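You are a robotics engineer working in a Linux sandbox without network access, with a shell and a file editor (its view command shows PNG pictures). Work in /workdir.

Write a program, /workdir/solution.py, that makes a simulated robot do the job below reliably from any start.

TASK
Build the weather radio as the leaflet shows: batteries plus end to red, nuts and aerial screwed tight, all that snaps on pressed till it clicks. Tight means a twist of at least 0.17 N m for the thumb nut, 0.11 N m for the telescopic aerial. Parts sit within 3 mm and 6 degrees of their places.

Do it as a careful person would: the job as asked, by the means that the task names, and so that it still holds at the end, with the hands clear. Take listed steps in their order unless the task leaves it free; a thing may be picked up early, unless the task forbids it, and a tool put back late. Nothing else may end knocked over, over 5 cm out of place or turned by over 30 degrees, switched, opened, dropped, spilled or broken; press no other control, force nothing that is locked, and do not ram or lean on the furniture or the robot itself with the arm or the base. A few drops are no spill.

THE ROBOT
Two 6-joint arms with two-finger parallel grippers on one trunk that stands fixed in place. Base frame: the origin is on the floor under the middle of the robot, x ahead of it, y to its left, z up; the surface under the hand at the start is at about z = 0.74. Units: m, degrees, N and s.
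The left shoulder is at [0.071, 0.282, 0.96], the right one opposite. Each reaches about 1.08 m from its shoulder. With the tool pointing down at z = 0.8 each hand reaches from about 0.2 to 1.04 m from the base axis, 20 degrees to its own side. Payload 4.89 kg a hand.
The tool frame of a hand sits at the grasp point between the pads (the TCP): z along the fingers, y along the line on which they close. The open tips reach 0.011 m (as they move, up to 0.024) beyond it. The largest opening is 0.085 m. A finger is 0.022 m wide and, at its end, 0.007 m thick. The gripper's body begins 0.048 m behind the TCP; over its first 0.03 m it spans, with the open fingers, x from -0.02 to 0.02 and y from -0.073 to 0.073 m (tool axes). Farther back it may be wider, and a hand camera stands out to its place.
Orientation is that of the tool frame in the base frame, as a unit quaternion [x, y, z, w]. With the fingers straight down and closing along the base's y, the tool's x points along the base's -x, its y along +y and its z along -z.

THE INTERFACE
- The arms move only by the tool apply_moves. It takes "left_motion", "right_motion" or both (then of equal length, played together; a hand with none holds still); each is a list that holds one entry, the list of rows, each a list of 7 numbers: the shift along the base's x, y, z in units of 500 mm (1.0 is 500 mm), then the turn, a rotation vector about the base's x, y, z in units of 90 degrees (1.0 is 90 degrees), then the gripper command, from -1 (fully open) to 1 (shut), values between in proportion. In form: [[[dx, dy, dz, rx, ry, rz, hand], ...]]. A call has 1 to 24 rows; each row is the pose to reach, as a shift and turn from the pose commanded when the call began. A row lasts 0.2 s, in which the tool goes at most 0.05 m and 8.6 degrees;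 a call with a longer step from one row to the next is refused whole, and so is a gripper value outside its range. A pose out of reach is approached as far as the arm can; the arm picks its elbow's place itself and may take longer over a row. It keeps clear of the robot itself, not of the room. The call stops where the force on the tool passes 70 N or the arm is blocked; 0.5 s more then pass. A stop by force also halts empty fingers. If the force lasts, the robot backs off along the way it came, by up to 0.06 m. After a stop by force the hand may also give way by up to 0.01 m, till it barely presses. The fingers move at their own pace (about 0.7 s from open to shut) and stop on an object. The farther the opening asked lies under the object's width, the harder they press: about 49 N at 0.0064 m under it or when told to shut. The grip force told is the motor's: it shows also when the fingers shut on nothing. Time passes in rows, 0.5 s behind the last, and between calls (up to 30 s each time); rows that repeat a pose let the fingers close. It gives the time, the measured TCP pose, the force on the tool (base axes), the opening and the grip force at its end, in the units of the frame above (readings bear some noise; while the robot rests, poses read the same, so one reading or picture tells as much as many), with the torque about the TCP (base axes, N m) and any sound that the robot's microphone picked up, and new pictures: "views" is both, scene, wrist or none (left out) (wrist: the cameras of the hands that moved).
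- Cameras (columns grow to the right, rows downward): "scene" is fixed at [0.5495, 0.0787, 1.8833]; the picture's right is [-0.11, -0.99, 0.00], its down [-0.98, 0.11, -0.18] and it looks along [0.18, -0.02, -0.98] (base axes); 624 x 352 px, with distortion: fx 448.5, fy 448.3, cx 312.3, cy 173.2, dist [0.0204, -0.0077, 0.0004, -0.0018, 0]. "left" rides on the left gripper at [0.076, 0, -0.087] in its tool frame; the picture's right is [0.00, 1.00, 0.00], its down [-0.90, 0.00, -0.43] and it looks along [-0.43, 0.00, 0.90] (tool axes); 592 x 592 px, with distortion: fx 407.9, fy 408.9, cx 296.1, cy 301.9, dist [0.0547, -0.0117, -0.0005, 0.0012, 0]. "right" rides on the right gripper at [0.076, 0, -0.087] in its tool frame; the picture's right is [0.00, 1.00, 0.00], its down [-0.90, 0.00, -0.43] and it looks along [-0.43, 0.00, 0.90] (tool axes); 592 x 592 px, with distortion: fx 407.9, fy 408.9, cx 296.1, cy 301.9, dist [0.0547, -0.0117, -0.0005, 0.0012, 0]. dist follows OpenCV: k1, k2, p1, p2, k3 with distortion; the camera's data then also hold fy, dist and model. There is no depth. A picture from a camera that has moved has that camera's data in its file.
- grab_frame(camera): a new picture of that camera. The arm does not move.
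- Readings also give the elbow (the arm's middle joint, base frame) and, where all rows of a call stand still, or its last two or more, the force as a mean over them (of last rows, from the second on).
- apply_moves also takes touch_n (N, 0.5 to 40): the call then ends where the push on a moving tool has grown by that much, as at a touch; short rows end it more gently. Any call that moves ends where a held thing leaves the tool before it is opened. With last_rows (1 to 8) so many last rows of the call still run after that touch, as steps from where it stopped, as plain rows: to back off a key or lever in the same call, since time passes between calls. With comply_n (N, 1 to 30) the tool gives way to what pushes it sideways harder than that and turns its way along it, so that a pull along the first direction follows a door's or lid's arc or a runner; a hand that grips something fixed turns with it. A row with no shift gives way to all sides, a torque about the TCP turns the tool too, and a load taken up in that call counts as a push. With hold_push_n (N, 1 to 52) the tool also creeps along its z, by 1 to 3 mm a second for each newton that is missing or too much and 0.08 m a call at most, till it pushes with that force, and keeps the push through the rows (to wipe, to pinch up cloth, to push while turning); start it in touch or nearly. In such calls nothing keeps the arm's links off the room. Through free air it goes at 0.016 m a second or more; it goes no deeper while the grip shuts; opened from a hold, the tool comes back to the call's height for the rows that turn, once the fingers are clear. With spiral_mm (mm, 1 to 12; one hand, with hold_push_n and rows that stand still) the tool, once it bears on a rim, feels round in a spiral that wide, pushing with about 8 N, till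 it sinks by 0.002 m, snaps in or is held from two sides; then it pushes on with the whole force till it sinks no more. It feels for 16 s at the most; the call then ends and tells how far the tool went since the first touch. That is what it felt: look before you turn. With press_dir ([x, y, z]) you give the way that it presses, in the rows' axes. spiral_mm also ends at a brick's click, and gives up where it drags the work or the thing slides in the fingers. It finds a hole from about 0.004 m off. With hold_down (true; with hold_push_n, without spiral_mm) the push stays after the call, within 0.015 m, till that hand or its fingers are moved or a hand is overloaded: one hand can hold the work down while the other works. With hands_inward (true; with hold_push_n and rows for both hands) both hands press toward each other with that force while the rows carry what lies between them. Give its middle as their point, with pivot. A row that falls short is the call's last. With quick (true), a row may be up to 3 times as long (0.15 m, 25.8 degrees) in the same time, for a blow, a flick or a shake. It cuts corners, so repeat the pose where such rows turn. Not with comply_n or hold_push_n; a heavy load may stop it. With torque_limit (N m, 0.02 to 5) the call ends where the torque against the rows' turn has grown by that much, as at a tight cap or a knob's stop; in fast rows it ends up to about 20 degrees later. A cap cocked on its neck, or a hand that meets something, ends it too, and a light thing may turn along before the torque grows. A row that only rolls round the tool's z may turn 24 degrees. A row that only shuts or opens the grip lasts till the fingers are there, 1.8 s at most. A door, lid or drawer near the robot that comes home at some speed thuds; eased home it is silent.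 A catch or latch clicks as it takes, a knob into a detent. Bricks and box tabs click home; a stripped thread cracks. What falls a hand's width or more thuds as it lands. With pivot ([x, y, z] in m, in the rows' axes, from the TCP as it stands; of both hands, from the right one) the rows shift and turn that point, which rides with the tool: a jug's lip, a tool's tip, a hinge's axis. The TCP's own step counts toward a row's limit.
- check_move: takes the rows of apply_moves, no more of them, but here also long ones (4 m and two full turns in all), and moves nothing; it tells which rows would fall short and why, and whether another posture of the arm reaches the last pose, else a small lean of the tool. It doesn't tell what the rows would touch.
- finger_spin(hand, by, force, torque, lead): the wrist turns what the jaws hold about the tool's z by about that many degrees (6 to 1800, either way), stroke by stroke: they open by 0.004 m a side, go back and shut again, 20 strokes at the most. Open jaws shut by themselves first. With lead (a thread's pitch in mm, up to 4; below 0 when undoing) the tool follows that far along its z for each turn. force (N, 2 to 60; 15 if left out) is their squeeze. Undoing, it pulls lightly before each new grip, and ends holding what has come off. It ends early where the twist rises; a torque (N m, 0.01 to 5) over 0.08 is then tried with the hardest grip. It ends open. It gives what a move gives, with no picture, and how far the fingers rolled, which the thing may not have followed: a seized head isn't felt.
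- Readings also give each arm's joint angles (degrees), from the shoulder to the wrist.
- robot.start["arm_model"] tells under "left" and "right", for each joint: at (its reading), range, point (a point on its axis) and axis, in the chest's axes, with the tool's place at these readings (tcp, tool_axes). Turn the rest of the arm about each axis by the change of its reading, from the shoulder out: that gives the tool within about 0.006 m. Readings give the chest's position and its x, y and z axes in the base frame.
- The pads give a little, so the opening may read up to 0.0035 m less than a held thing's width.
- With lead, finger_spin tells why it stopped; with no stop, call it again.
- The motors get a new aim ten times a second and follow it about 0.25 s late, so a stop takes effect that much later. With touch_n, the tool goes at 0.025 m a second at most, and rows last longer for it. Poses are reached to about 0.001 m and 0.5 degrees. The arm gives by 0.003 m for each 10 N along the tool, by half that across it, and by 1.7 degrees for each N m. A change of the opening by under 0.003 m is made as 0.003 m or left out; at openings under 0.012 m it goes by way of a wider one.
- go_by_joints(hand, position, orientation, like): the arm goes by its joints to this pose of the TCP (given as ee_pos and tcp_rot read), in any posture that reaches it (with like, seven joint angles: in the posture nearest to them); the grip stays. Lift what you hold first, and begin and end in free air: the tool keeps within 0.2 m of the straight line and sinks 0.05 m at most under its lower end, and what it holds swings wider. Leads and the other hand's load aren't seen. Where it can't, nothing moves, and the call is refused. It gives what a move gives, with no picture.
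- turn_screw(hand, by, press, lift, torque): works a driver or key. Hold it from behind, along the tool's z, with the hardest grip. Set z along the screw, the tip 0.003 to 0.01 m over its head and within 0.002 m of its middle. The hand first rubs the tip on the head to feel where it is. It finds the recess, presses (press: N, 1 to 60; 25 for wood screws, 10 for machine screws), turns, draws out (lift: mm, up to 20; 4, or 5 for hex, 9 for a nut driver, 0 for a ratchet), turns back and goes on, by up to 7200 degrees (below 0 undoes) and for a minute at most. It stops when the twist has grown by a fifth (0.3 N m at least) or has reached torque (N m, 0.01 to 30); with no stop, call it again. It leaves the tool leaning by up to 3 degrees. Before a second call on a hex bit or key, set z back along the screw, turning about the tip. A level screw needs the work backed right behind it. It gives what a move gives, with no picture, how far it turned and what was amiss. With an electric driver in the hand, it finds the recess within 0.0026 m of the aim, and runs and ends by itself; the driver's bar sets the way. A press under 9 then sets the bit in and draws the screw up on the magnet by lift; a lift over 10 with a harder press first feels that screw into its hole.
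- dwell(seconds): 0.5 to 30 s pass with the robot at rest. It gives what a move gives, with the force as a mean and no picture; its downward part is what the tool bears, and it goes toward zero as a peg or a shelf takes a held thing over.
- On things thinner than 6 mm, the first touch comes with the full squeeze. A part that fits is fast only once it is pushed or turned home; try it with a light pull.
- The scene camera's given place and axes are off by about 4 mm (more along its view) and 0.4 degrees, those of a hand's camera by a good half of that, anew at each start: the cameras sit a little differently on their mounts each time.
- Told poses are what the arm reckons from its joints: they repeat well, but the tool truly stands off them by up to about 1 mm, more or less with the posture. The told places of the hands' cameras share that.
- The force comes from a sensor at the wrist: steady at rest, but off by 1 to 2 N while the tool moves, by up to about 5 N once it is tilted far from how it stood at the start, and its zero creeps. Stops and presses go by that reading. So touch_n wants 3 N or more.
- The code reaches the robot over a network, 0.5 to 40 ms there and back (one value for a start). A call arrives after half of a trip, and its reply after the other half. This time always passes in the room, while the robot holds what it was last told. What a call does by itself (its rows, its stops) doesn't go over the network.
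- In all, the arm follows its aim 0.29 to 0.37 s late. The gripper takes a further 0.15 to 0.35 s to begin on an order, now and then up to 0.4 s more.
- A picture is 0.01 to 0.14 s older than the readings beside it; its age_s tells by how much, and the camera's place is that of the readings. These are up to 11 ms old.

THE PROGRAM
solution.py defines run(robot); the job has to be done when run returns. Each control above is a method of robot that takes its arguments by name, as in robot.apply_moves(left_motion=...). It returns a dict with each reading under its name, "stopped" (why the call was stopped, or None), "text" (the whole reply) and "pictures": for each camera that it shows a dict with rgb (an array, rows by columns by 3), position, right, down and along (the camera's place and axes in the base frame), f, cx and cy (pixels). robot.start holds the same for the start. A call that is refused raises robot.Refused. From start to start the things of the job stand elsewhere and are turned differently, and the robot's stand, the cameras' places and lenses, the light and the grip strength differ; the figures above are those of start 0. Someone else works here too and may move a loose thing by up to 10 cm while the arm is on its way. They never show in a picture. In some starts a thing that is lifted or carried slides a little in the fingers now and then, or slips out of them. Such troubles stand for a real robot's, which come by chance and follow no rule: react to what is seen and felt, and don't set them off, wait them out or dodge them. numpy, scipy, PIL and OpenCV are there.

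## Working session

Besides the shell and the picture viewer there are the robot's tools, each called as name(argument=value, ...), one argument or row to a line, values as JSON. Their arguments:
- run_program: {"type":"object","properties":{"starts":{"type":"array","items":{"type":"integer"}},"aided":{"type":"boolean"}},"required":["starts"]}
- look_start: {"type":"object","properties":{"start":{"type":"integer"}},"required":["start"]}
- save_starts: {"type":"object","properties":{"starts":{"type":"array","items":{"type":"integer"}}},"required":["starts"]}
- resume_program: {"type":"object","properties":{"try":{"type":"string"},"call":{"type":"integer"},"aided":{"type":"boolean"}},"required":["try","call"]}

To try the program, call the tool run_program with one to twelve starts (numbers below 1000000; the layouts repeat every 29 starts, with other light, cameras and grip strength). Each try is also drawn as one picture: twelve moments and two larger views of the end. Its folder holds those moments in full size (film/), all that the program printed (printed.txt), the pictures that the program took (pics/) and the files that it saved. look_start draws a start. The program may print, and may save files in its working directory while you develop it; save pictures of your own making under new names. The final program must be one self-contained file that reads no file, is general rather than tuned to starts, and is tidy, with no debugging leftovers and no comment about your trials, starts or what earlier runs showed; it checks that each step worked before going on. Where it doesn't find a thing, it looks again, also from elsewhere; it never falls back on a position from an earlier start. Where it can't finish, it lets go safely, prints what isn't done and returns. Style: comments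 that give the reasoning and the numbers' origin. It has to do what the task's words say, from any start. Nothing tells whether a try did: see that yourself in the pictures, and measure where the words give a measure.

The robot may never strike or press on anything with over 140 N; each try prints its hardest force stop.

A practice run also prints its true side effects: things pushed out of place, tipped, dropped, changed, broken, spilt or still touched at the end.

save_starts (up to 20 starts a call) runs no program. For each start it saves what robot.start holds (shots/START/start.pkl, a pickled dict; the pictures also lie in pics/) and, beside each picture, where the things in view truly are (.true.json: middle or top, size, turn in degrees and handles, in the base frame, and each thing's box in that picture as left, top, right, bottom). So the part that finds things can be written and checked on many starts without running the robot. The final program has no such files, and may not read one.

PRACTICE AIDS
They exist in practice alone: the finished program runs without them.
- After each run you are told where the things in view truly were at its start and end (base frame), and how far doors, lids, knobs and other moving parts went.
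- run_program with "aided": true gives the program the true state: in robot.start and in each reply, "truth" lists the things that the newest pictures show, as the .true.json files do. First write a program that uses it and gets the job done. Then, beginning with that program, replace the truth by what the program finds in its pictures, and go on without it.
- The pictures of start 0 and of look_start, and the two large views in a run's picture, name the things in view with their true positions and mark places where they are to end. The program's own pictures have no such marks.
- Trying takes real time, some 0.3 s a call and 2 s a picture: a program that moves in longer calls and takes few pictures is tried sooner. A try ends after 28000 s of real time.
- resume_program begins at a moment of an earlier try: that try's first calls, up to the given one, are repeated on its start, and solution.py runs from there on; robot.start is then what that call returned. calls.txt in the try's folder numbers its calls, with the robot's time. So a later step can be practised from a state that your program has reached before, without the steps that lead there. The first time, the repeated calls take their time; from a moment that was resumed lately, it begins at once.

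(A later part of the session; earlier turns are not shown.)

```bash
cd /workdir; cat src/f_kinds.py src/g_find.py
```

```text
# ---------------------------------------------------------------------------------------------
# Kinds of things, and the ways to hold them
# ---------------------------------------------------------------------------------------------

UPRIGHT, LYING, FLIPPED = np.eye(4), spin(Y, 90), spin(X, 180)
ON_EDGE = {side: spin(Y, 10) @ spin(X, 90 * side) for side in (1, -1)}       # the crank's hub is thicker than its handle
ON_RIM = spin(Y, 62)                          # the loudspeaker, on the edges of its magnet and its rim
ROUND, BOTH_WAYS, ACROSS = 24, (0, 180), (90, -90)
LEANS = (0, 15, -15, 30, -30, 45, -42)        # above 0 the camera is on top; underneath it soon meets the top

# The tool's pose in the thing's frame, how much worse the grip is than the best one for that thing, and by how much
# the opening may read less than the width; the pads give by up to 3.5 mm.
Grip = collections.namedtuple('Grip', 'tool width cost play', defaults=[0, 0.005])


def grips(at, width, below, headings=(0,), leans=LEANS, rest=UPRIGHT, cost=0):
    """Grips on a resting thing that close across each heading, on a point and a width in mm. The pads reach
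    below that point by so much. They are 22 mm wide, so the more they lean, the more it is their corner that holds."""
    found = []
    for heading, lean in itertools.product(headings, leans):
        a = np.radians(lean)
        tip = mm(11 * np.sign(lean) * (np.cos(a) - 1 + abs(lean) / 45), 0, 11 * abs(np.sin(a)) - below)
        tool = pose(carry(rest, np.multiply(at, MM))) @ spin(Z, heading) @ tip @ tool_turn(0, lean, 180)
        found.append(Grip(inverse(rest) @ backed(tool, tip_reach(width * MM)), width * MM, cost))
    return found


def tipping(z, width, leans=(52, -38)):
    """Grips that serve a part both on end and on its side, with the middle of the fingertips on its axis at a height
    (mm). The hand leans by 52 degrees with its camera on top, and so by 38 with the camera underneath."""
    return [Grip(backed(mm(0, 0, z) @ tool_turn(0, lean, 180), tip_reach(width * MM)), width * MM) for lean in leans]


class Kind:
    """fold: how many turns about its own z leave it alike. rests: how it can lie on the top, the usual way first."""

    def __init__(self, name, shape, grips=(), fold=1, rests=(UPRIGHT,), reversible=False, count=1, hollow=False):
        self.name, self.shape, self.grips, self.count, self.hollow = name, shape, grips, count, hollow
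        self.symmetries = np.array([spin(Z, 360 * k / fold) @ flip for k in range(fold)
                                    for flip in (UPRIGHT, FLIPPED)[:1 + reversible]])
        self.rests = [pose(-carry(R, shape.middle) * (1, 1, 0) - carry(R, shape.corners)[..., 2].min() * Z) @ R
                      for R in rests]

    def headings(self, rest, step):
        """The turns about the vertical in which a rest looks different."""
        fold = ((rest @ self.symmetries @ inverse(rest))[:, 2, 2] > 0.999).sum()
        return np.arange(0, 360 / fold - 1e-6, max(step, 15 * (fold > 4)))


def squat(name, shape, z, width, below, count=1):
    """A short round part with a blind hole underneath. It stands upright at first, but can fall any way up.
    A leaning finger's corner reaches 8.7 mm lower than the middle of its tip."""
    height = shape.high[2] / MM
    ways = grips((0, 0, z), width, below) + tipping(10, width) + tipping(height - 10, width, (142, -128))
    for across, headings, rest in ((width, BOTH_WAYS, LYING), (height, ACROSS, LYING), (width, (0,), FLIPPED)):
        ways += grips((0, 0, height / 2), across, 5, headings, (0, 15, 30, -30), rest, 0.3)
    return Kind(name, shape, ways, ROUND, [UPRIGHT, LYING, FLIPPED], count=count, hollow=True)


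def lump(thing):
    """A small thing as a kind that is taken by its middle from any side. It may turn as the jaws shut,
    so such grips serve to get it out of a corner, but not to fit it."""
    shape, rest, ways = thing.shape, pose(turn=thing.T[:3, :3]), []
    for heading in range(0, 360, 15):
        turned = spin(Z, -heading) @ rest
        x, y, z = carry(turned, shape.wire - shape.middle).T / MM
        y = y[np.abs(x) < 11]                             # what comes between the pads
        at = shape.middle / MM + (y.min() + y.max()) / 2 * turned[1, :3]
        ways += grips(at, min(np.ptp(y), 80), min(4, -z.min() - 2), (heading,), rest=rest)
    widest = min(0.07, 1.5 * min(grip.width for grip in ways))
    return Kind(thing.kind.name, shape, [g._replace(play=0.45 * g.width) for g in ways if g.width < widest], rests=[rest])


WALL_GRIPS = [grip for s in (-1, 1) for at, headings in (
    *[((x, s * 78.5, 36), BOTH_WAYS) for x in (-50, -10, 30)], *[((s * 138.5, y, 36), ACROSS) for y in (-22, 22)])
    for grip in grips(at, 3, 10, headings, (0, 15))]
HANDLE_GRIPS = grips((-38, 22, 64.5), 12, 9, ACROSS)         # on the chassis, once the panel is on

# Large and striking things come first: what they explain can't be taken for a smaller thing.
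KINDS = {kind.name: kind for kind in (
    Kind('chassis', CHASSIS, WALL_GRIPS),
    # Held the first way round, the panel lets the camera see past its edge.
    Kind('panel', PANEL, grips((-38, 3, 22.5), 12, 9, (90,)) + grips((-38, 3, 22.5), 12, 9, (-90,), cost=0.8)),
    Kind('lid', LID, grips((0, 0, 17), 10, 5.7, (90,)) + grips((0, 0, 17), 50, 5.7, cost=0.2)
         + [grip for y in (55, -55) for grip in grips((0, y, 7), 75, 5, (90,), cost=1)], 2),
    Kind('stand', STAND),
    Kind('tray', TRAY, fold=2),
    Kind('tuner board', BOARD, grips((-4, 0, 13), 18, 6.5, BOTH_WAYS + ACROSS) + grips((46, 0, 13), 28, 6.5, BOTH_WAYS)),
    Kind('loudspeaker', SPEAKER, grips((0, 0, 27), 53.6, 9.3), ROUND, [UPRIGHT, ON_RIM]),
    Kind('dynamo', DYNAMO, grips((0, 0, 16), 40, 6.5) + tipping(10, 40) + grips((0, 0, 12), 40, 3, BOTH_WAYS, (0, 15), LYING),
         4, [UPRIGHT, LYING]),
    Kind('ferrite rod', ROD, grips((0, 0, 0), 15.5, 5, rest=LYING) + grips((0, 0, 0), 66, 5, (90,), rest=LYING, cost=0.4),
         ROUND, [LYING], reversible=True),
    Kind('battery', BATTERY, grips((0, 0, 0), 25, 6.2, BOTH_WAYS, rest=LYING)
         + grips((0, 0, 0), 50, 9, ACROSS, rest=LYING, cost=0.4), ROUND, [LYING, UPRIGHT, FLIPPED], count=3),
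    squat('tuning knob', TUNING_KNOB, 9, 33.6, 6),
    squat('cap', CAP, 17, 29.5, 6),
    Kind('crank', CRANK, grips((0, 0, 9.5), 22, 6, BOTH_WAYS, (0, 15, -15)) + [
        grip for side, rest in ON_EDGE.items()
        for grip in grips((11.2, 1.9 * side, 17), 43.5, 9, ACROSS, rest=rest) + grips((0, 0, 8.2), 16.5, 7, BOTH_WAYS, rest=rest)],
        rests=[*ON_EDGE.values(), UPRIGHT]),
    squat('thumb nut', NUT, 8.5, 24.8, 5.2, count=2),
    squat('small knob', SMALL_KNOB, 9, 22, 6, count=2),
    Kind('aerial', AERIAL, grips((0, 0, 95), 8, 11, leans=(0, 15, 30)) + tipping(15, 17.6)
         + grips((0, 0, 20), 17.6, 5, BOTH_WAYS, (0, 15), LYING), ROUND, [UPRIGHT, LYING]),
    # Taken near its tip and leaning towards its base, the lying bulb can be turned upright in the same grip.
    Kind('bulb', BULB, grips((0, 0, 29.5), 13.6, 6, leans=(-23, -45), rest=LYING)
         + grips((0, 0, 20), 13.6, 5, BOTH_WAYS, rest=LYING) + grips((0, 0, 16.7), 33.5, 5.5, ACROSS, rest=LYING, cost=0.6),
         ROUND, [LYING]))}


class Thing:
    def __init__(self, kind, T):
        self.kind, self.shape, self.T = kind, kind.shape, T
        self.seat = None                      # its pose in the chassis, once it is there
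        self.proud = 0.0                      # how far it has still to be pressed or screwed down
        self.lost = False                     # it isn't where it was last seen
        self.fallen = False                   # it has fallen once, so it may lie anywhere and any way up
        self.stuck = False                    # it lies on its seat, but has to be lifted and put on anew

    @property
    def middle(self):
        return carry(self.T, self.shape.middle)


class Step:
    """A part's way into the chassis. seat: its pose there in the end. It is let go so much above that (mm); if it stops
    higher still by more than slack, it bears on a rim. push: the force to seat it in the grip (N). top: the height on it
    to press on for a click. twist: how tight to screw it (N m). steepest: how far the hand may lean."""

    def __init__(self, name, seat, above=0.0, slack=1.5, push=6, top=None, twist=None, steepest=20):
        self.kind, self.seat, self.above, self.slack, self.push = KINDS[name], seat, above * MM, slack * MM, push
        self.top, self.twist, self.steepest = top, twist, steepest

    def holds(self, T):
        """Whether a part at this pose in the chassis is in the seat; a round one's own turn is known to 7.5 degrees."""
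        shift = carry(T, self.kind.shape.middle) - carry(self.seat, self.kind.shape.middle)
        turn = min(np.linalg.norm(turn_between(self.seat @ alike, T)) for alike in self.kind.symmetries)
        return np.linalg.norm(shift[:2]) < 0.003 and -0.004 < shift[2] < self.above + self.slack + 0.0015 and turn < 9


# The leaflet's order. The batteries' own z is their plus end; it goes to the red contacts at the chassis' +x.
STEPS = [
    Step('dynamo', mm(*DYNAMO_AT, 6)),
    Step('loudspeaker', mm(-90, 25, 6)),
    Step('tuner board', mm(-48, -46, 18)),
    Step('ferrite rod', mm(-34.3, 34, 26.5) @ spin(Z, 90) @ LYING),
    *[Step('battery', mm(102.4, y, 26.7) @ LYING, slack=9, push=17, top=12.8) for y in CELL_ROWS],
    Step('panel', mm(0, 0, 42), slack=2),
    Step('lid', mm(101.5, 0, 37), 1, push=20, top=24, steepest=35),
    *[Step('thumb nut', mm(*at, 46), 5.8, twist=0.17) for at in NUT_STUDS],
    Step('tuning knob', mm(*SHAFTS[2], 48), 1, top=17),
    *[Step('small knob', mm(*at, 48), 1, top=17) for at in SHAFTS[:2]],
    Step('crank', mm(*DYNAMO_AT, 48), 1, top=17),
    Step('bulb', mm(*LAMP, 30), 9, push=0, top=33.5, steepest=70),
    Step('cap', mm(*LAMP, 45), 1, top=26),
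    Step('aerial', mm(*AERIAL_STUD, 46), 3.3, twist=0.11, steepest=55)]


# ---------------------------------------------------------------------------------------------
# Finding things
# ---------------------------------------------------------------------------------------------

class Grid:
    """Square cells on a level plane; a row holds one y."""

    def __init__(self, low, high, cell):
        self.origin, self.cell = np.array(low[:2], float), cell
        self.size = tuple(int(n) + 1 for n in (np.array(high[:2]) - self.origin) / cell)

    def points(self, z):
        rows, columns = np.indices(self.size[::-1])
        return np.dstack([self.origin[0] + self.cell * columns, self.origin[1] + self.cell * rows, 0 * rows + z])

    def index(self, points):
        at = np.clip(np.round((points[..., :2] - self.origin) / self.cell).astype(int), 0, np.subtract(self.size, 1))
        return at[..., 1], at[..., 0]


def stencils(shape, rest, cell):
    """A resting shape seen from straight above: (colour, height, mask) for each colour that shows low down,
    and the mask of a band around it."""
    gap = 0.003 + 0.08 * shape.radius                     # large things have wide shadows
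    half = int((shape.radius + gap + 0.008) / cell)
    grid = Grid([-half * cell] * 2, [(half + 0.5) * cell] * 2, cell)
    eye = 30 * Z
    depth, solid = shape.cast(carry(inverse(rest), eye), unit(grid.points(0).reshape(-1, 3) - eye) @ rest[:3, :3])
    tint = np.where(depth < np.inf, shape.tint[solid], -1).reshape(grid.size)
    height = carry(rest, shape.centre)[solid, 2].reshape(grid.size)
    masks = [(t, np.median(height[tint == t]), tint == t) for t in np.unique(tint) if t > TINT['top']]
    outside = cv2.distanceTransform(np.uint8(tint < 0), cv2.DIST_L2, 3) * cell
    return ([m for m in masks if m[2].sum() > 0.035 * (tint >= 0).sum() and m[1] < 0.06],
            (outside > gap) & (outside < gap + 0.007))


def guesses(views, explained, kind, rest, low, high, level, allowed):
    """Allowed poses between two corners where a resting thing would account for the colours that are not yet
    explained, with nothing strange around it: (merit, pose) each."""
    grid = Grid(low, high, max(0.002, kind.shape.radius / 30))
    masks, band = stencils(kind.shape, rest, grid.cell)
    layers = []
    for tint, z, mask in masks:
        seen = sum(view.flattened(1, grid, level + z) for view in views)
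        like = sum(view.flattened(view.likeness(tint) * (1 - 0.8 * known), grid, level + z)
                   for view, known in zip(views, explained))
        layers.append(((like + 0.03) / (seen + 0.2), np.float32(mask) / mask.sum(), 1 / len(masks)))
    # The thing's own flanks hide part of the band, so each cell of it counts as the best view shows it.
    z = level + min(0.02, carry(rest, kind.shape.middle)[2])
    clear = np.max([view.flattened(known, grid, z) for view, known in zip(views, explained)], 0)
    clear[sum(view.flattened(1, grid, z) for view in views) < 0.5] = 0.6
    layers.append((clear, np.float32(band) / band.sum(), 0.5))
    found, points, middle = [], grid.points(level), (len(band) - 1) / 2
    headings = kind.headings(rest, np.clip(0.5 / kind.shape.radius, 5, 15))
    for half in np.array_split(headings, 1 + (headings[-1] > 180)):         # ends can look much alike
        merits = np.ones((len(half), *clear.shape), np.float32)
        for merit, heading in zip(merits, half):
            M = cv2.getRotationMatrix2D((middle, middle), -float(heading), 1)
            for like, mask, power in layers:
                merit *= np.maximum(cv2.filter2D(like, -1, cv2.warpAffine(mask, M, mask.shape)), 1e-4) ** power
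        best = merits.max(0) * allowed(points)
        for _ in range(7):
            row, column = map(int, np.unravel_index(best.argmax(), best.shape))
            heading = half[merits[:, row, column].argmax()]
            found.append((best[row, column] ** (2 / 3), pose(points[row, column]) @ spin(Z, heading) @ rest))
            cv2.circle(best, (column, row), int(max(0.015, 0.4 * kind.shape.radius) / grid.cell), 0, -1)
    return found


FLAT = np.array([0.01, 0.01, 1e-4, 1e-4, 1e-4, 0.2])          # leeway of a thing that rests on something level
ASKEW = np.array([0.008, 0.008, 0.006, 0.2, 0.2, 0.2])        # and of one that may lie on an edge or a rib


def best_fit(fits):
    """Of some (pose, share of the edges found), the best."""
    return max(fits, key=lambda found: np.nan_to_num(found[1]))


def settle(views, bench, kind, T):
    """Fits a thing that isn't on the bench yet as it rests on what is under its middle, or askew if that is uneven.
    More freedom always fits a little better, and must make up for that."""
    shape, reaches = kind.shape, (int(7 + 90 * kind.shape.radius), 8, 5, 3)
    T = raised(T, bench.levels(carry(T, shape.middle[None]))[0] - carry(T, shape.corners)[..., 2].min())
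    near = neighbours(bench.bodies(), shape, T)
    fits = [fit(views, shape, T, FLAT, near, reaches, 200)]
    if bench.uneven(Thing(kind, fits[0][0])):
        T, share = fit(views, shape, raised(T, 0.003), ASKEW, near, reaches, 200)
        fits.append((T, 0.92 * share))
    return best_fit(fits)


def find(views, bench, kind, low, high, rests, levels, fallen=False):
    """The likeliest thing of a kind besides those known, and its merit (0 to 1). What has fallen may lie anywhere."""
    allowed = bench.allowed(*bench.things * fallen)
    explained = [view.explained(bench.bodies()) for view in views]
    found = [guess for rest in rests for level in levels
             for guess in guesses(views, explained, kind, rest, low, high, level, allowed)
             if abs(bench.levels(carry(guess[1], kind.shape.middle[None]))[0] - level) < 0.018]
    best = (0.0, None)
    for merit, T in sorted(found, key=lambda guess: -guess[0])[:14 * len(rests)]:
        if merit > best[0]:
            T, share = settle(views, bench, kind, T)
            if merit * share > best[0] and not bench.taken(carry(T, kind.shape.middle)):
                best = (merit * share, Thing(kind, T))
    return best


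def neighbours(bodies, shape, T, within=0.04):
    """The bodies close enough to a shape to hide part of it or to show behind it."""
    middle = carry(T, shape.middle)[None]
    return [(other, at) for other, at in bodies if other.distance(carry(inverse(at), middle))[0] < shape.radius + within]


def top_bounds(views):
    """The corners of the part of the work top that holds the kit: its front and left edge as seen, and behind and
    to the right as far as the views go. The floor can look like the top, but the top's edge lies between them."""
    grid = Grid((0.4, -0.7), (1.2, 0.75), 0.004)
    labels = ndimage.label(np.any([ndimage.binary_erosion(view.flattened(view.plain, grid, TABLE) > 0.9) for view in views], 0))[0]
    top = labels == 1 + np.bincount(labels.ravel())[1:].argmax()
    front = np.percentile(top.argmax(1)[top.sum(1) > 20], 15) - 2
    left = len(top) + 1 - np.percentile(top[::-1].argmax(0)[top.sum(0) > 20], 15)
    return grid.origin + (front * grid.cell, 0), np.array([1.2, grid.origin[1] + left * grid.cell])
```

```bash
cd /workdir; cat src/h_bench.py src/i_plan.py
```

```text
# ---------------------------------------------------------------------------------------------
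# The work top: what is where, and how much room there is
# ---------------------------------------------------------------------------------------------

AMPLE = 0.03                                  # room beyond this isn't worked out
SURE = 0.25                                   # things score 0.3 to 0.85, look-alikes mostly under 0.2


class Bench:
    def __init__(self):
        self.things = []
        self.jinxed = []                      # holds that have led to trouble
        self.grid = Grid((0.4, -0.8), (1.35, 0.7), 0.007)
        self.low = self.high = self.on_top = None
        self.carved = False
        self.foreign = np.zeros(self.grid.size[::-1], bool)
        self.heights = self.grid.cell * np.arange(56)
        # Till the top has been seen, all of it counts as high as the tallest thing of the kit, the aerial on its stand.
        self.clutter = np.maximum(self.heights - 0.145, 0)[:, None, None] + self.foreign

    def measure(self, views):
        self.low, self.high = top_bounds(views)
        points = self.grid.points(TABLE)[..., :2]
        self.on_top = ((points > self.low + 0.012) & (points < (9, self.high[1] - 0.012))).all(2)

    def one(self, name):
        return next((thing for thing in self.things if thing.kind.name == name), None)

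    def bodies(self, *but):
        return [(thing.shape, thing.T) for thing in self.things if thing not in but]

    def radio(self):
        """The chassis and all that is in it."""
        return [thing for thing in self.things if thing.seat is not None]

    def place_radio(self, T):
        for thing in self.radio():
            thing.T = raised(T @ thing.seat, thing.proud)

    def allowed(self, *but):
        """Tells for points whether a thing can lie there on the top: not in a foreign patch, nor under a large part."""
        large = [(t.shape, t.T) for t in self.things if t.kind.name in ('chassis', 'panel', 'lid') and t not in but]
        free = ~self.foreign & ~self.footprint(large)
        return lambda points: free[self.grid.index(points)]

    def carve(self, views):
        """Marks all else that stands on the top: whatever rises from cells that show neither the bare top nor
        a known thing, as high as no view passes over it, tapering by a cell in twelve. Patches wider than any part, such as the leaflet
        with its drawings of the parts, are foreign and never searched."""
        known = [view.bare | (cv2.dilate(np.uint8(view.painted(self.bodies()) != TINT['top']),
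                                         np.ones((25, 25), np.uint8))[::2, ::2] > 0) for view in views]
        layers = [self.on_top]
        for layer, z in enumerate(self.heights):
            solid = ndimage.binary_erosion(layers[-1]) if layer % 12 == 11 else layers[-1].copy()
            solid &= sum(view.flattened(k, self.grid, TABLE + z) for view, k in zip(views, known)) < 0.5
            solid &= z < 0.28                                                 # the leaflet's board is the highest thing
            layers.append(ndimage.binary_opening(solid, np.ones((3, 3))))     # rims of shadows are thinner
        self.carved = True
        self.foreign = ndimage.binary_dilation(ndimage.binary_opening(layers[1], np.ones((11, 11))), np.ones((7, 7)))
        # The leaflet stands behind the kit and leans back by 30 degrees, but no view passes over it.
        leaflet = self.foreign & layers[1] & (np.abs(self.grid.points(0)[..., 1]) < 0.45)
        before = leaflet & (self.grid.cell * (leaflet.cumsum(1) - 1) <= 0.5 * self.heights[:, None, None])
        self.clutter = ndimage.distance_transform_edt(~np.array(layers[1:]) | before) * self.grid.cell

    def strays(self):
        """The places of small patches of clutter amid the kit, which may be parts that weren't recognised."""
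        labels, count = ndimage.label((self.clutter[0] == 0) & ~self.foreign)
        places = [self.grid.points(TABLE)[labels == 1 + i].mean(0) for i in range(count)]
        return [at for at in places if at[0] < 1.1 and abs(at[1]) < 0.5]

    def add(self, thing):
        """Takes in a thing that may have counted as clutter so far."""
        self.things.append(thing)
        if self.carved:
            own = ndimage.binary_dilation(self.footprint([(thing.shape, thing.T)]), iterations=3) & ~self.foreign
            if (self.clutter[0][own] == 0).any():
                self.clutter = ndimage.distance_transform_edt((self.clutter > 0) | own) * self.grid.cell

    def taken(self, point):
        return any(shape.distance(carry(inverse(T), point[None]))[0] < 0 for shape, T in self.bodies())

    def levels(self, points, *but):
        """How high it is under points, as seen from far above."""
        eye = points.mean(0) + 30 * Z
        return np.maximum(eye[2] - cast(self.bodies(*but), eye, unit(points - eye))[0], TABLE)

    def uneven(self, thing):
        return np.ptp(self.levels(carry(thing.T, thing.shape.wire), thing)) > 0.002

    def room(self, spheres, *but):
        """How far each sphere (x, y, z, radius) is from everything on the top."""
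        centres, radius = spheres[..., :3].reshape(-1, 3), spheres[..., 3].ravel()
        layer = np.clip(np.round((centres[:, 2] - TABLE) / self.grid.cell).astype(int), 0, len(self.clutter) - 1)
        room = np.minimum(self.clutter[(layer, *self.grid.index(centres))] - radius, AMPLE)
        for shape, T in self.bodies(*but):
            near = np.flatnonzero(np.linalg.norm(centres - carry(T, shape.middle), axis=1) - radius < shape.radius + AMPLE)
            if len(near):
                room[near] = np.minimum(room[near], shape.distance(carry(inverse(T), centres[near])) - radius[near])
        return room.reshape(spheres.shape[:-1])

    def footprint(self, bodies):
        cells = np.zeros(self.foreign.shape, np.uint8)
        for shape, T in bodies:
            rows, columns = self.grid.index(carry(T, shape.corners).reshape(-1, 3))
            cv2.fillConvexPoly(cells, cv2.convexHull(np.int32(np.c_[columns, rows])), 1)
        return cells > 0

    def floor_room(self, bodies):
        """For each cell, how far it is from the bodies, the clutter and the top's edges."""
        return np.minimum(ndimage.distance_transform_edt(self.on_top & ~self.footprint(bodies)) * self.grid.cell,
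                          self.clutter[0])

    def spots(self, thing, towards, keep_free=()):
        """Free poses in which a thing can be put down, in every rest and heading, on the way to a point."""
        room = np.float32(self.floor_room(self.bodies(thing) + list(keep_free)))
        points, found = self.grid.points(TABLE), []
        detour = sum(np.linalg.norm(points - end, axis=2) for end in (thing.middle, towards))
        detour += 3 * np.maximum(points[..., 0] - 0.78, 0)                   # leaning grips need reach to spare
        n = int(thing.shape.radius / self.grid.cell) + 1
        row, column = np.array(room.shape) // 2
        for rest in thing.kind.rests:
            for heading in thing.kind.headings(rest, 30):
                turned = spin(Z, heading) @ rest
                cells = self.footprint([(thing.shape, pose(points[row, column]) @ turned)])
                around = cv2.erode(room, np.uint8(cells[row - n:row + n + 1, column - n:column + n + 1]))
                merit = np.where(around > 0.016, np.minimum(around, 0.05) - 0.06 * detour, -9.0)
                for _ in range(4):
                    best = np.unravel_index(merit.argmax(), merit.shape)
                    if merit[best] > -9:
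                        found.append(pose(points[best]) @ turned)
                    merit[np.linalg.norm(points - points[best], axis=2) < 0.12] = -9
        return found


# ---------------------------------------------------------------------------------------------
# Planning grips and ways
# ---------------------------------------------------------------------------------------------

GAPS = (0.022, 0.014, 0.008)                  # how much wider than a thing the fingers open, if there is room
LIFT, STEEPEST = 0.03, 70                     # a part is first lifted straight up so far; a hand leans so far at most
HANDLING = 1.5                                # the cost of one more pick, in the units of strain()

Hold = collections.namedtuple('Hold', 'cost arm grip tool opening')


def strain(arm, tools, lift, steepest):
    """How awkward tool poses are (inf: the hand can't come to them, or can't lift from them). Fingers straight down
    cost nothing, a lean of 40 degrees costs 1, and so do pads that stand 12 degrees out of level."""
    joints, spare = arm.solve(tools)
    for other in (raised(tools, lift), backed(tools, LOOK)):
        spare = np.minimum(spare, arm.solve(other)[1])
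    lean, tilt = np.degrees(np.arccos(np.clip(-tools[..., 2, 2], -1, 1))), np.degrees(np.arcsin(tools[..., 2, 1].clip(-1, 1)))
    cost = (lean / 40) ** 2 + (tilt / 12) ** 2 + (joints[..., 5] / 5) ** 4 + 0.3 * np.exp(-np.abs(spare) / 0.008)
    cost += 5 * np.minimum(tools[..., 1, 3] * arm.out, 0) ** 2               # the other arm's side is its own
    return np.where((spare > 0.003) & (lean < steepest) & (np.abs(tilt) < 20), cost, np.inf)


def tightness(bench, arm, thing, T, tool, width, gaps=GAPS):
    """How tight it is for a hand that comes along its fingers and shuts them on a thing at a pose, as a cost
    (inf: there is no room), and how far the fingers are best opened."""
    best = (np.inf, None)
    shut = arm.spheres(tool, width)
    if (shut[:, 2] - shut[:, 3]).min() > TABLE + 0.5 * MM and bench.room(shut, thing).min() > 0.5 * MM:
        for gap in gaps:
            opening, cost = min(width + gap, FULL_OPENING), 10 * (gaps[0] - gap)
            if cost < best[0]:
                coming = np.repeat(arm.spheres(tool, opening)[None], 5, 0)
                coming[..., :3] -= np.outer(np.linspace(0, 1, 5) ** 1.5 * LOOK, tool[:3, 2])[:, None]
                room = bench.room(coming, thing).min()
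                own = (thing.shape.distance(carry(inverse(T), coming[0, :, :3])) - coming[0, :, 3]).min()
                if min(room, own) > 0.5 * MM:
                    best = min(best, (cost + 0.6 * max(0, 1 - room / 0.008), opening))
    return best


def best_hold(bench, arm, thing, T, grip, lift=LIFT, steepest=STEEPEST, symmetries=None, gaps=GAPS):
    """The best of the alike ways for an arm to have a grip on a thing at a pose; it costs inf if there is none."""
    tools = T @ (thing.kind.symmetries if symmetries is None else symmetries) @ grip.tool
    costs = strain(arm, tools, lift, steepest) + grip.cost
    for hold in bench.jinxed:                 # what has failed once is likely to fail again
        costs += (hold.arm is arm) * (np.abs((tools - hold.tool) * (1, 1, 1, 30)).max((1, 2)) < 0.2)
    best = Hold(np.inf, arm, grip, None, None)
    for i in np.argsort(costs):
        if costs[i] < best.cost:
            cost, opening = tightness(bench, arm, thing, T, tools[i], grip.width, gaps)
            if costs[i] + cost < best.cost:
                best = Hold(costs[i] + cost, arm, grip, tools[i], opening)
    return best


def plan(bench, arms, thing, goals, spots=(), lift=LIFT, steepest=STEEPEST):
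    """The cheapest way to bring a thing to one of the goals, if need be by way of spots where it changes hands
    or grips: a list of (hold to take it, pose to bring it to, hold there), or None. It is a shortest path
    between poses and grips; only the links on the best path so far are checked for room."""
    poses = [thing.T, *goals, *spots]
    limits = np.array([(LIFT, STEEPEST)] + [(lift, steepest)] * len(goals) + [(LIFT, STEEPEST)] * len(spots))
    ways = list(itertools.product(arms, thing.kind.grips))
    alike = np.array(poses)[:, None] @ thing.kind.symmetries
    costs = np.array([strain(arm, alike @ grip.tool, LIFT, limits[:, 1:]).min(1) + grip.cost for arm, grip in ways]).T
    holds, n = {}, len(poses)
    while goals:
        graph = np.full((n + len(ways),) * 2, np.inf)
        graph[:n, n:] = costs + HANDLING / 2
        total, before = csgraph.dijkstra(csgraph.csgraph_from_dense(graph, null_value=np.inf), directed=False,
                                         indices=0, return_predecessors=True)
        path = [1 + int(total[1:1 + len(goals)].argmin())]
        if total[path[0]] == np.inf:
            return None
        while path[0]:
            path.insert(0, before[path[0]])
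        links = [(min(pair), max(pair) - n) for pair in zip(path, path[1:])]
        unchecked = [link for link in links if link not in holds]
        if not unchecked:
            return [(holds[take], poses[put[0]], holds[put]) for take, put in zip(links[::2], links[1::2])]
        for p, w in unchecked:
            holds[p, w] = best_hold(bench, ways[w][0], thing, poses[p], ways[w][1], *limits[p])
            costs[p, w] = holds[p, w].cost
    return None


def plan_seating(bench, arms, thing, step):
    """Looks for spots only if no single grip does it at a low cost."""
    seat = raised(bench.one('chassis').T @ step.seat, step.above)
    legs = plan(bench, arms, thing, [seat], (), HOVER, step.steepest)
    if legs and legs[0][0].cost + legs[0][2].cost < HANDLING:
        return legs
    return plan(bench, arms, thing, [seat], bench.spots(thing, seat[:3, 3]), HOVER, step.steepest)


def route(bench, arm, goal):
    """Ways that lead the hand and its load to a pose, each to be ended before the next: the lowest arch
    that keeps 15 mm from everything (4 at a pinch), or near its ends as much as these allow. None if there is none."""
    def spheres(T):
        load = carry(T @ arm.in_hand, arm.load.shape.block) if arm.load else np.zeros((0, 3))
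        return np.r_[arm.spheres(T, max(arm.opening, arm.asked)), np.c_[load, np.zeros(len(load))]]

    def over(T, level):
        """The pose lifted till its lowest point is on a level, and drawn in as far as the arm's reach asks."""
        lowest = (spheres(T)[:, 2] - spheres(T)[:, 3]).min()
        T, inward = raised(T, max(0, level - lowest)), pose(0.005 * unit((arm.base - T[:3, 3]) * (1, 1, 0)))
        for _ in range(40):
            if arm.reaches(T):
                break
            T = inward @ T
        return T

    # A thing may have been moved since it was last seen, so longer ways keep above all loose parts.
    far = np.linalg.norm(goal[:2, 3] - arm.T[:2, 3]) > 0.05
    levels = TABLE + np.array([0, 0.06, 0.08, 0.1, 0.13, 0.16, 0.2, 0.25, 0.3])[int(far):]
    for margin, level in itertools.product((0.015, 0.004), levels):
        stops = [arm.T, over(arm.T, level), over(goal, level), goal]
        if not all(arm.reaches(T, 0) for T in stops[1:]):
            continue
        ways = [arm.sweep(A, B) for A, B in zip(stops, stops[1:]) if not np.allclose(A, B, atol=1e-5)]
        rows = np.array([spheres(T) for T in [arm.T] + sum(ways, [])])
        rows = np.concatenate([np.linspace(a, b, 4, endpoint=False) for a, b in zip(rows, rows[1:])] + [rows[-1:]])
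        room = np.minimum(bench.room(rows, arm.load), rows[..., 2] - rows[..., 3] - TABLE)
        needed = np.min([room[end] + 0.15 * np.linalg.norm((rows - rows[end])[..., :2], axis=2) for end in (0, -1)], 0)
        if (room >= np.minimum(margin, 0.6 * needed - MM)).all():
            return ways
    return None


def within_reach(arms, chassis, steps, spare):
    """Whether the seats of steps can be worked on from straight above, for each of some poses of the chassis."""
    tcp = np.array([step.seat[:3, 3] + (step.kind.grips[0].tool[2, 3] * step.seat[2, 2] + step.above + LOOK) * Z for step in steps])
    tools = np.tile(FINGERS_DOWN, (len(chassis), len(tcp), 1, 1))
    tools[..., :3, 3] = np.array([carry(T, tcp) for T in chassis])
    return np.any([arm.reaches(tools, spare) for arm in arms], 0).all(1)


def plan_chassis(bench, arms, steps):
    """The nearest place within reach to slide the chassis to: its poses on the way, and the parts in that way."""
    chassis = bench.one('chassis')
    twists = np.array([(-x, y, 0, 0, 0, np.radians(turn)) for x in np.arange(0, 0.25, 0.01)
                       for y in np.arange(-0.2, 0.21, 0.02) for turn in (0, -12, 12, -24, 24, -45, 45)])
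    effort = np.linalg.norm(twists * (1, 1, 0, 0, 0, 0.2), axis=1)
    places = [twisted(chassis.T, twist, chassis.middle) for twist in twists]
    good = within_reach(arms, places, steps, 0.007)
    effort += 0.06 * ~within_reach(arms, places, steps, 0.013)               # pushes can shift it by some millimetres
    loose = [thing for thing in bench.things if thing.kind.grips and thing.seat is None and thing.kind.name != 'aerial']
    free = bench.on_top & (bench.clutter[0] > 0.012) & ~ndimage.binary_dilation(
        bench.footprint(bench.bodies(*bench.radio(), *loose)), iterations=2)
    # The fingers need 2 cm between a part and the chassis' wall.
    margins = [ndimage.distance_transform_edt(~bench.footprint([(t.shape, t.T)])) * bench.grid.cell < 0.02 for t in loose]
    under = bench.footprint([(chassis.shape, chassis.T)])
    best = (np.inf, None, None)
    for i in np.argsort(effort):
        if good[i] and effort[i] < best[0]:
            way = [twisted(chassis.T, twists[i] * s, chassis.middle) for s in np.linspace(0, 1, 5)]
            swept = bench.footprint([(chassis.shape, T) for T in way]) & ~under
            blocking = [thing for thing, margin in zip(loose, margins) if (margin & swept).any()]
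            cost = effort[i] + sum(0.05 + 25 * thing.shape.radius ** 2 for thing in blocking)
            if cost < best[0] and free[swept].all():
                best = (cost, way, blocking)
    return best[1:]
```

```bash
cd /workdir; cat src/j_eyes.py
```

```text
# ---------------------------------------------------------------------------------------------
# Getting about and looking
# ---------------------------------------------------------------------------------------------

EYE = np.array([0.076, 0, -0.087])            # the hand camera's place in the tool frame
GAZE = spin(Y, -13.5)[:3, 2]                  # and the middle of what it sees beside the fingers
PRESENT = 0.35                                # close up, a thing in its place shows more of its edges than this
DRIFT = [0.003, 0.003, 1e-4, 1e-4, 1e-4, 0.02]            # leeway of the radio from one step to the next
GRIPPED = [0.0015, 0.001, 3e-4, 1e-3, 1e-3, 1e-3]         # and, along the tool's axes, of a load that has not been lifted
SLIDES = [(7, 0, 0), (-7, 0, 0), (0, 7, 0), (0, 0, 15), (0, 0, -15)]      # where else to seek a load: mm, mm, degrees

# Points on the top for each arm to look at; together the views cover all that the arms can reach.
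SURVEY = {'left': [(0.7, 0.36), (0.98, 0.36), (0.98, 0.1), (0.7, 0.1)],
          'right': [(0.7, -0.4), (0.9, -0.64), (0.98, -0.4), (0.98, -0.14), (0.7, -0.14)]}


def gap(A, B, shape):
    """How far a shape's corners lie apart at two poses, at most."""
    return np.linalg.norm(carry(A, shape.corners) - carry(B, shape.corners), axis=2).max()


class Looker:
    """Keeps the bench up to date with what the hand cameras see."""

    def __init__(self, robot):
        self.bench, self.sounds = Bench(), []
        self.arms = [Arm(robot, side, self.sounds) for side in ('left', 'right')]
        self.searches = 0
        self.radio_in_doubt = False

    @property
    def chassis(self):
        return self.bench.one('chassis')

    def go(self, arm, goal):
        ways = route(self.bench, arm, goal)
        if ways is None:
            raise Mishap(f'the {arm.side} hand has no free way')
        if not all(arm.follow(way) for way in ways) or np.linalg.norm((arm.T - goal)[:3, 3]) > 0.01:
            raise Mishap(f'the {arm.side} hand was held up on its way')

    def park(self, arm):
        if np.linalg.norm((arm.T - arm.home)[:3, 3]) > 0.01:
            self.go(arm, arm.home)

    def travel(self, arm, goal):
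        """Only one arm is over the top at a time, so they can't meet or hide things from each other."""
        self.park(self.arms[arm is self.arms[0]])
        self.go(arm, goal)

    def look(self, arm):
        arm.follow([arm.T], views='wrist')                # the still row lets the arm come to rest
        return View(arm.pictures[arm.side], arm, self.bench)

    def viewpoint(self, arm, target, distance, lean, roll):
        """A free pose to see a point from, as near to the wish as the arm's reach allows; None if there is none."""
        heading = np.degrees(np.arctan2(*(target - arm.base)[1::-1]))
        for farther, steeper in itertools.product((0, 0.05, 0.1, 0.15), range(lean, 50, 5)):
            turn = tool_turn(heading, steeper, roll * arm.out)
            T = pose(target - carry(turn, EYE + (distance + farther) * GAZE)) @ turn
            if arm.reaches(T) and self.bench.room(arm.spheres(T, FULL_OPENING)).min() > 0.015:
                return T
        return None

    def look_at(self, arm, target, distance, lean=0, roll=0):
        """A list of the view of a point, empty if the arm can't get one."""
        arm.asked = FULL_OPENING
        T = self.viewpoint(arm, target, distance, lean, roll)
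        if T is None or route(self.bench, arm, T) is None:
            return []
        self.travel(arm, T)
        return [self.look(arm)]

    def look_around(self, at, distance=0.29, rolls=(-80, 80)):
        """Views of a place from several sides, which tell heights. The sides differ from search to search, as a gleam
        can spoil a view."""
        arm, swing = self.arms[int(at[1] < 0)], (0, 40, -40)[self.searches % 3]
        at = np.r_[at[:2], np.clip(at[2], TABLE + 0.01, TABLE + 0.05)]
        return [view for roll in rolls for view in self.look_at(arm, at, distance, 0, roll + swing)]

    def survey(self):
        """Rolled by 150 degrees, the camera stands out beyond the hand, and its arm casts no shadow on what it sees."""
        views = []
        for arm in self.arms:
            own = [view for at in SURVEY[arm.side] for view in self.look_at(arm, np.r_[at, TABLE], 0.38, 15, 150)]
            arm.top_colour = np.median([view.patches[0][1] for view in own], 0)
            views += own
        return views

    def discover(self, kind, views, low, high, rests, fallen=False, least=SURE):
        """Takes in the likeliest thing of a kind between two corners, if it is likely enough."""
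        bench, heights = self.bench, (0, 0.023, 0.046) if fallen else (0,)    # the chassis' floor and the panel too
        if kind.name == 'aerial' and bench.one('stand') and not fallen:
            heights = (0.008,)
        merit, thing = find(views, bench, kind, low, high, rests, TABLE + np.array(heights), fallen)
        if merit < (0.6 * SURE if kind.name == 'chassis' else least):         # its fine detail is blurred from afar
            return None
        thing.fallen = fallen
        bench.add(thing)
        return thing

    def take_stock(self):
        """Finds the kit, and from three more views of the chassis each, how the cameras sit on the hands."""
        bench = self.bench
        bench.things.clear()
        views = self.survey()
        bench.measure(views)
        for kind in KINDS.values():
            low, high = bench.low - 0.01, bench.high + 0.01
            if kind.name == 'loudspeaker':                # the drawings on the leaflet could pass for small parts
                bench.carve(views)
            if kind.name == 'aerial' and bench.one('stand'):
                low, high = bench.one('stand').middle - 0.1, bench.one('stand').middle + 0.1
            for _ in range(kind.count):
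                self.discover(kind, views, low, high, kind.rests[:1])
            if kind.name == 'chassis':
                chassis = self.chassis or self.search(kind)
                closer = [view for arm in self.arms[::-1] for wish in ((0.27, 15, 90), (0.27, 0, 0), (0.22, 15, -90))
                          for view in self.look_at(arm, chassis.middle, *wish)]
                chassis.T, chassis.seat = calibrate(views + closer, self.arms, chassis.shape, chassis.T), np.eye(4)
        bench.carve(views + closer)

    def search(self, kind, last=None, fallen=False):
        """Looks for a thing of a kind where it was last, or else at whatever wasn't recognised; then everywhere."""
        self.searches += 1
        everywhere = [np.r_[x, y, TABLE] for y in np.arange(self.bench.high[1] - 0.1, -0.6, -0.2) for x in (0.7, 0.92)]
        if last is not None:
            everywhere.sort(key=lambda at: np.linalg.norm(at - last))
        for at in (self.bench.strays() if last is None else [last]) + everywhere:
            views = self.look_around(at)
            if fallen:                                    # it may have struck others
                self.recheck(views)
            least = SURE / 2 if at is last else SURE      # near its last place, a faint likeness is worth a closer look
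            thing = views and self.discover(kind, views, at - 0.16, at + 0.16, kind.rests, fallen, least)
            if thing and self.examine(thing, views):
                return thing
        raise Mishap(f'no {kind.name} was found')

    def examine(self, thing, views):
        """Tells from close by which way up a thing lies that has just been found; False if it is something else.
        Where two rests look alike, the usual one is the likelier."""
        bench, kind = self.bench, thing.kind
        if kind.name == 'chassis':
            return True
        views = views + self.look_around(thing.middle, 0.2, (110, 0, -110))
        bench.things.remove(thing)
        starts = [(thing.T, 0.93)] + [(pose(thing.middle) @ spin(Z, heading) @ rest, 1 if rest is kind.rests[0] else 0.93)
                                      for rest in kind.rests for heading in kind.headings(rest, 30)]
        thing.T, share = best_fit((T, odds * share) for start, odds in starts for T, share in [settle(views, bench, kind, start)])
        if share >= PRESENT:
            bench.things.append(thing)
        return share >= PRESENT

    def recheck(self, views):
        """Fits the loose parts that the views show, and notes those that are gone."""
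        for thing in self.bench.things:
            if thing.seat is None and thing.kind.grips and all(view.shows(view.project(thing.middle)) for view in views):
                thing.lost = self.refit(thing, views) < PRESENT

    def seek_lost(self):
        """Lost things are sought at once, as they may lie in the way. A search can show that others are gone too."""
        for _ in range(5):
            for thing in [thing for thing in self.bench.things if thing.lost][:1]:
                self.bench.things.remove(thing)
                try:
                    self.search(thing.kind, thing.middle, thing.fallen)
                except Mishap:
                    self.bench.things.append(thing)
                    raise

    def loose(self, kind):
        return [thing for thing in self.bench.things if thing.kind is kind and thing.seat is None] or [self.search(kind)]

    def refit(self, thing, views, leeway=FLAT):
        """Fits a thing to views, and returns the share of its edges that they show. If that is small, the fit starts
        anew from all round. A loose battery is tried both ways."""
        others = neighbours(self.bench.bodies(thing), thing.shape, thing.T)
        starts = [thing.T] + [thing.T @ FLIPPED] * (thing.kind.name == 'battery' and thing.seat is None)
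        T, share = best_fit(fit(views, thing.shape, T, leeway, others) for T in starts)
        if share < 1.3 * PRESENT:
            starts = [spin(Z, heading) @ mm(6, 0, 0) @ spin(Z, -heading) @ thing.T for heading in range(0, 360, 60)]
            T, share = best_fit([(T, 1.1 * share)] + [fit(views, thing.shape, T, leeway, others) for T in starts])
        if share >= PRESENT:
            thing.T = T
        return share

    def confirm(self, thing, views):
        """Makes sure from close views that a thing lies as planned, and that the last of them still shows it."""
        before, others = thing.T, neighbours(self.bench.bodies(thing), thing.shape, thing.T)
        share = self.refit(thing, views, ASKEW / 3 if thing.seat is None and self.bench.uneven(thing) else FLAT)
        gone = share < PRESENT or fit(views[-1:], thing.shape, thing.T, FLAT / 10, others, [3])[1] < 0.55 * share
        if gone or gap(before, thing.T, thing.shape) > 0.008:
            thing.lost = thing.seat is None and (gone or share < 1.6 * PRESENT)       # part of it may fit by chance
            raise Mishap(f'the {thing.kind.name} is not where it was')

    def follow_radio(self, views):
        """Pushes shift the radio by a millimetre or two, so it is fitted anew in each view of it."""
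        if self.refit(self.chassis, views, DRIFT) < 0.5 * PRESENT:
            self.radio_in_doubt = True
            raise Mishap('the radio is not where it was')
        self.bench.place_radio(self.chassis.T)

    def relocate_radio(self):
        """Makes sure of the radio's place with empty hands, and seeks it if it has been moved."""
        bench, chassis = self.bench, self.chassis
        if self.refit(chassis, self.look_around(chassis.middle), DRIFT) < PRESENT:
            radio = bench.radio()
            bench.things = [thing for thing in bench.things if thing not in radio]
            try:
                found = self.search(chassis.kind, chassis.middle)
                bench.things.remove(found)
                chassis.T = found.T
            finally:
                bench.things = radio + bench.things
        bench.place_radio(chassis.T)
        self.radio_in_doubt = False

    def sight_load(self, arm, view, in_hand, leeway, reaches):
        """Fits the load in the tool frame."""
        others = [(finger_shape(arm.opening), arm.T)] + neighbours(self.bench.bodies(arm.load), arm.load.shape, arm.load.T, 0.1)
        T, share = fit([view], arm.load.shape, arm.T @ in_hand, leeway, others, reaches, axes=arm.T[:3, :3])
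        return inverse(arm.T) @ T, share

    def note_load(self, arm, view):
        """Notes how a load looks before it is lifted. The jaws have centred it, so if it seems to lie to one side,
        the camera's mount is off by that much, up to 1 mm; half of that is mended each time."""
        seen, share = self.sight_load(arm, view, arm.in_hand, GRIPPED, (6, 4, 3))
        aside = carry(seen - arm.in_hand, arm.load.shape.middle)[1]
        mend = -0.5 * np.clip(aside, -MM, MM) * (share > PRESENT)
        arm.mount_error = arm.mount_error @ pose(mend * X)                    # the picture's right is the tool's y
        arm.first_sight = arm.in_hand, pose(mend * Y) @ seen, share

    def follow_load(self, arm, view):
        """Compares the load's pose in the fingers with that seen before the lift; what the fit errs by drops out.
        It can slide and swing between the pads, but not move across them, and the swing of a small part hardly shows.
        One view tells distance badly, so a slide counts only if it shows across the picture."""
        nominal, first, first_share = arm.first_sight
        search = [0.002, 0.001, 0.004, 0.02, min(0.15, 2.5 * arm.load.shape.radius), 0.02], (12, 8, 5, 3, 3)
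        seen, share = self.sight_load(arm, view, first, *search)
        if share < 0.7 * first_share:
            slides = [mm(x, 0, z) @ spin(Y, swing) @ first for x, z, swing in SLIDES]
            seen, share = best_fit([(seen, 1.15 * share)] + [self.sight_load(arm, view, T, *search) for T in slides])
        edges = Outline(view, arm.load.shape, arm.T @ first).points
        shift = view.project(carry(arm.T @ seen, edges)) - view.project(carry(arm.T @ first, edges))
        slid = share > 0.25 and np.linalg.norm(shift, axis=1).sum() > 2.5 * len(edges)
        arm.in_hand = seen @ inverse(first) @ nominal if slid else nominal
        arm.load.T = arm.T @ arm.in_hand
```

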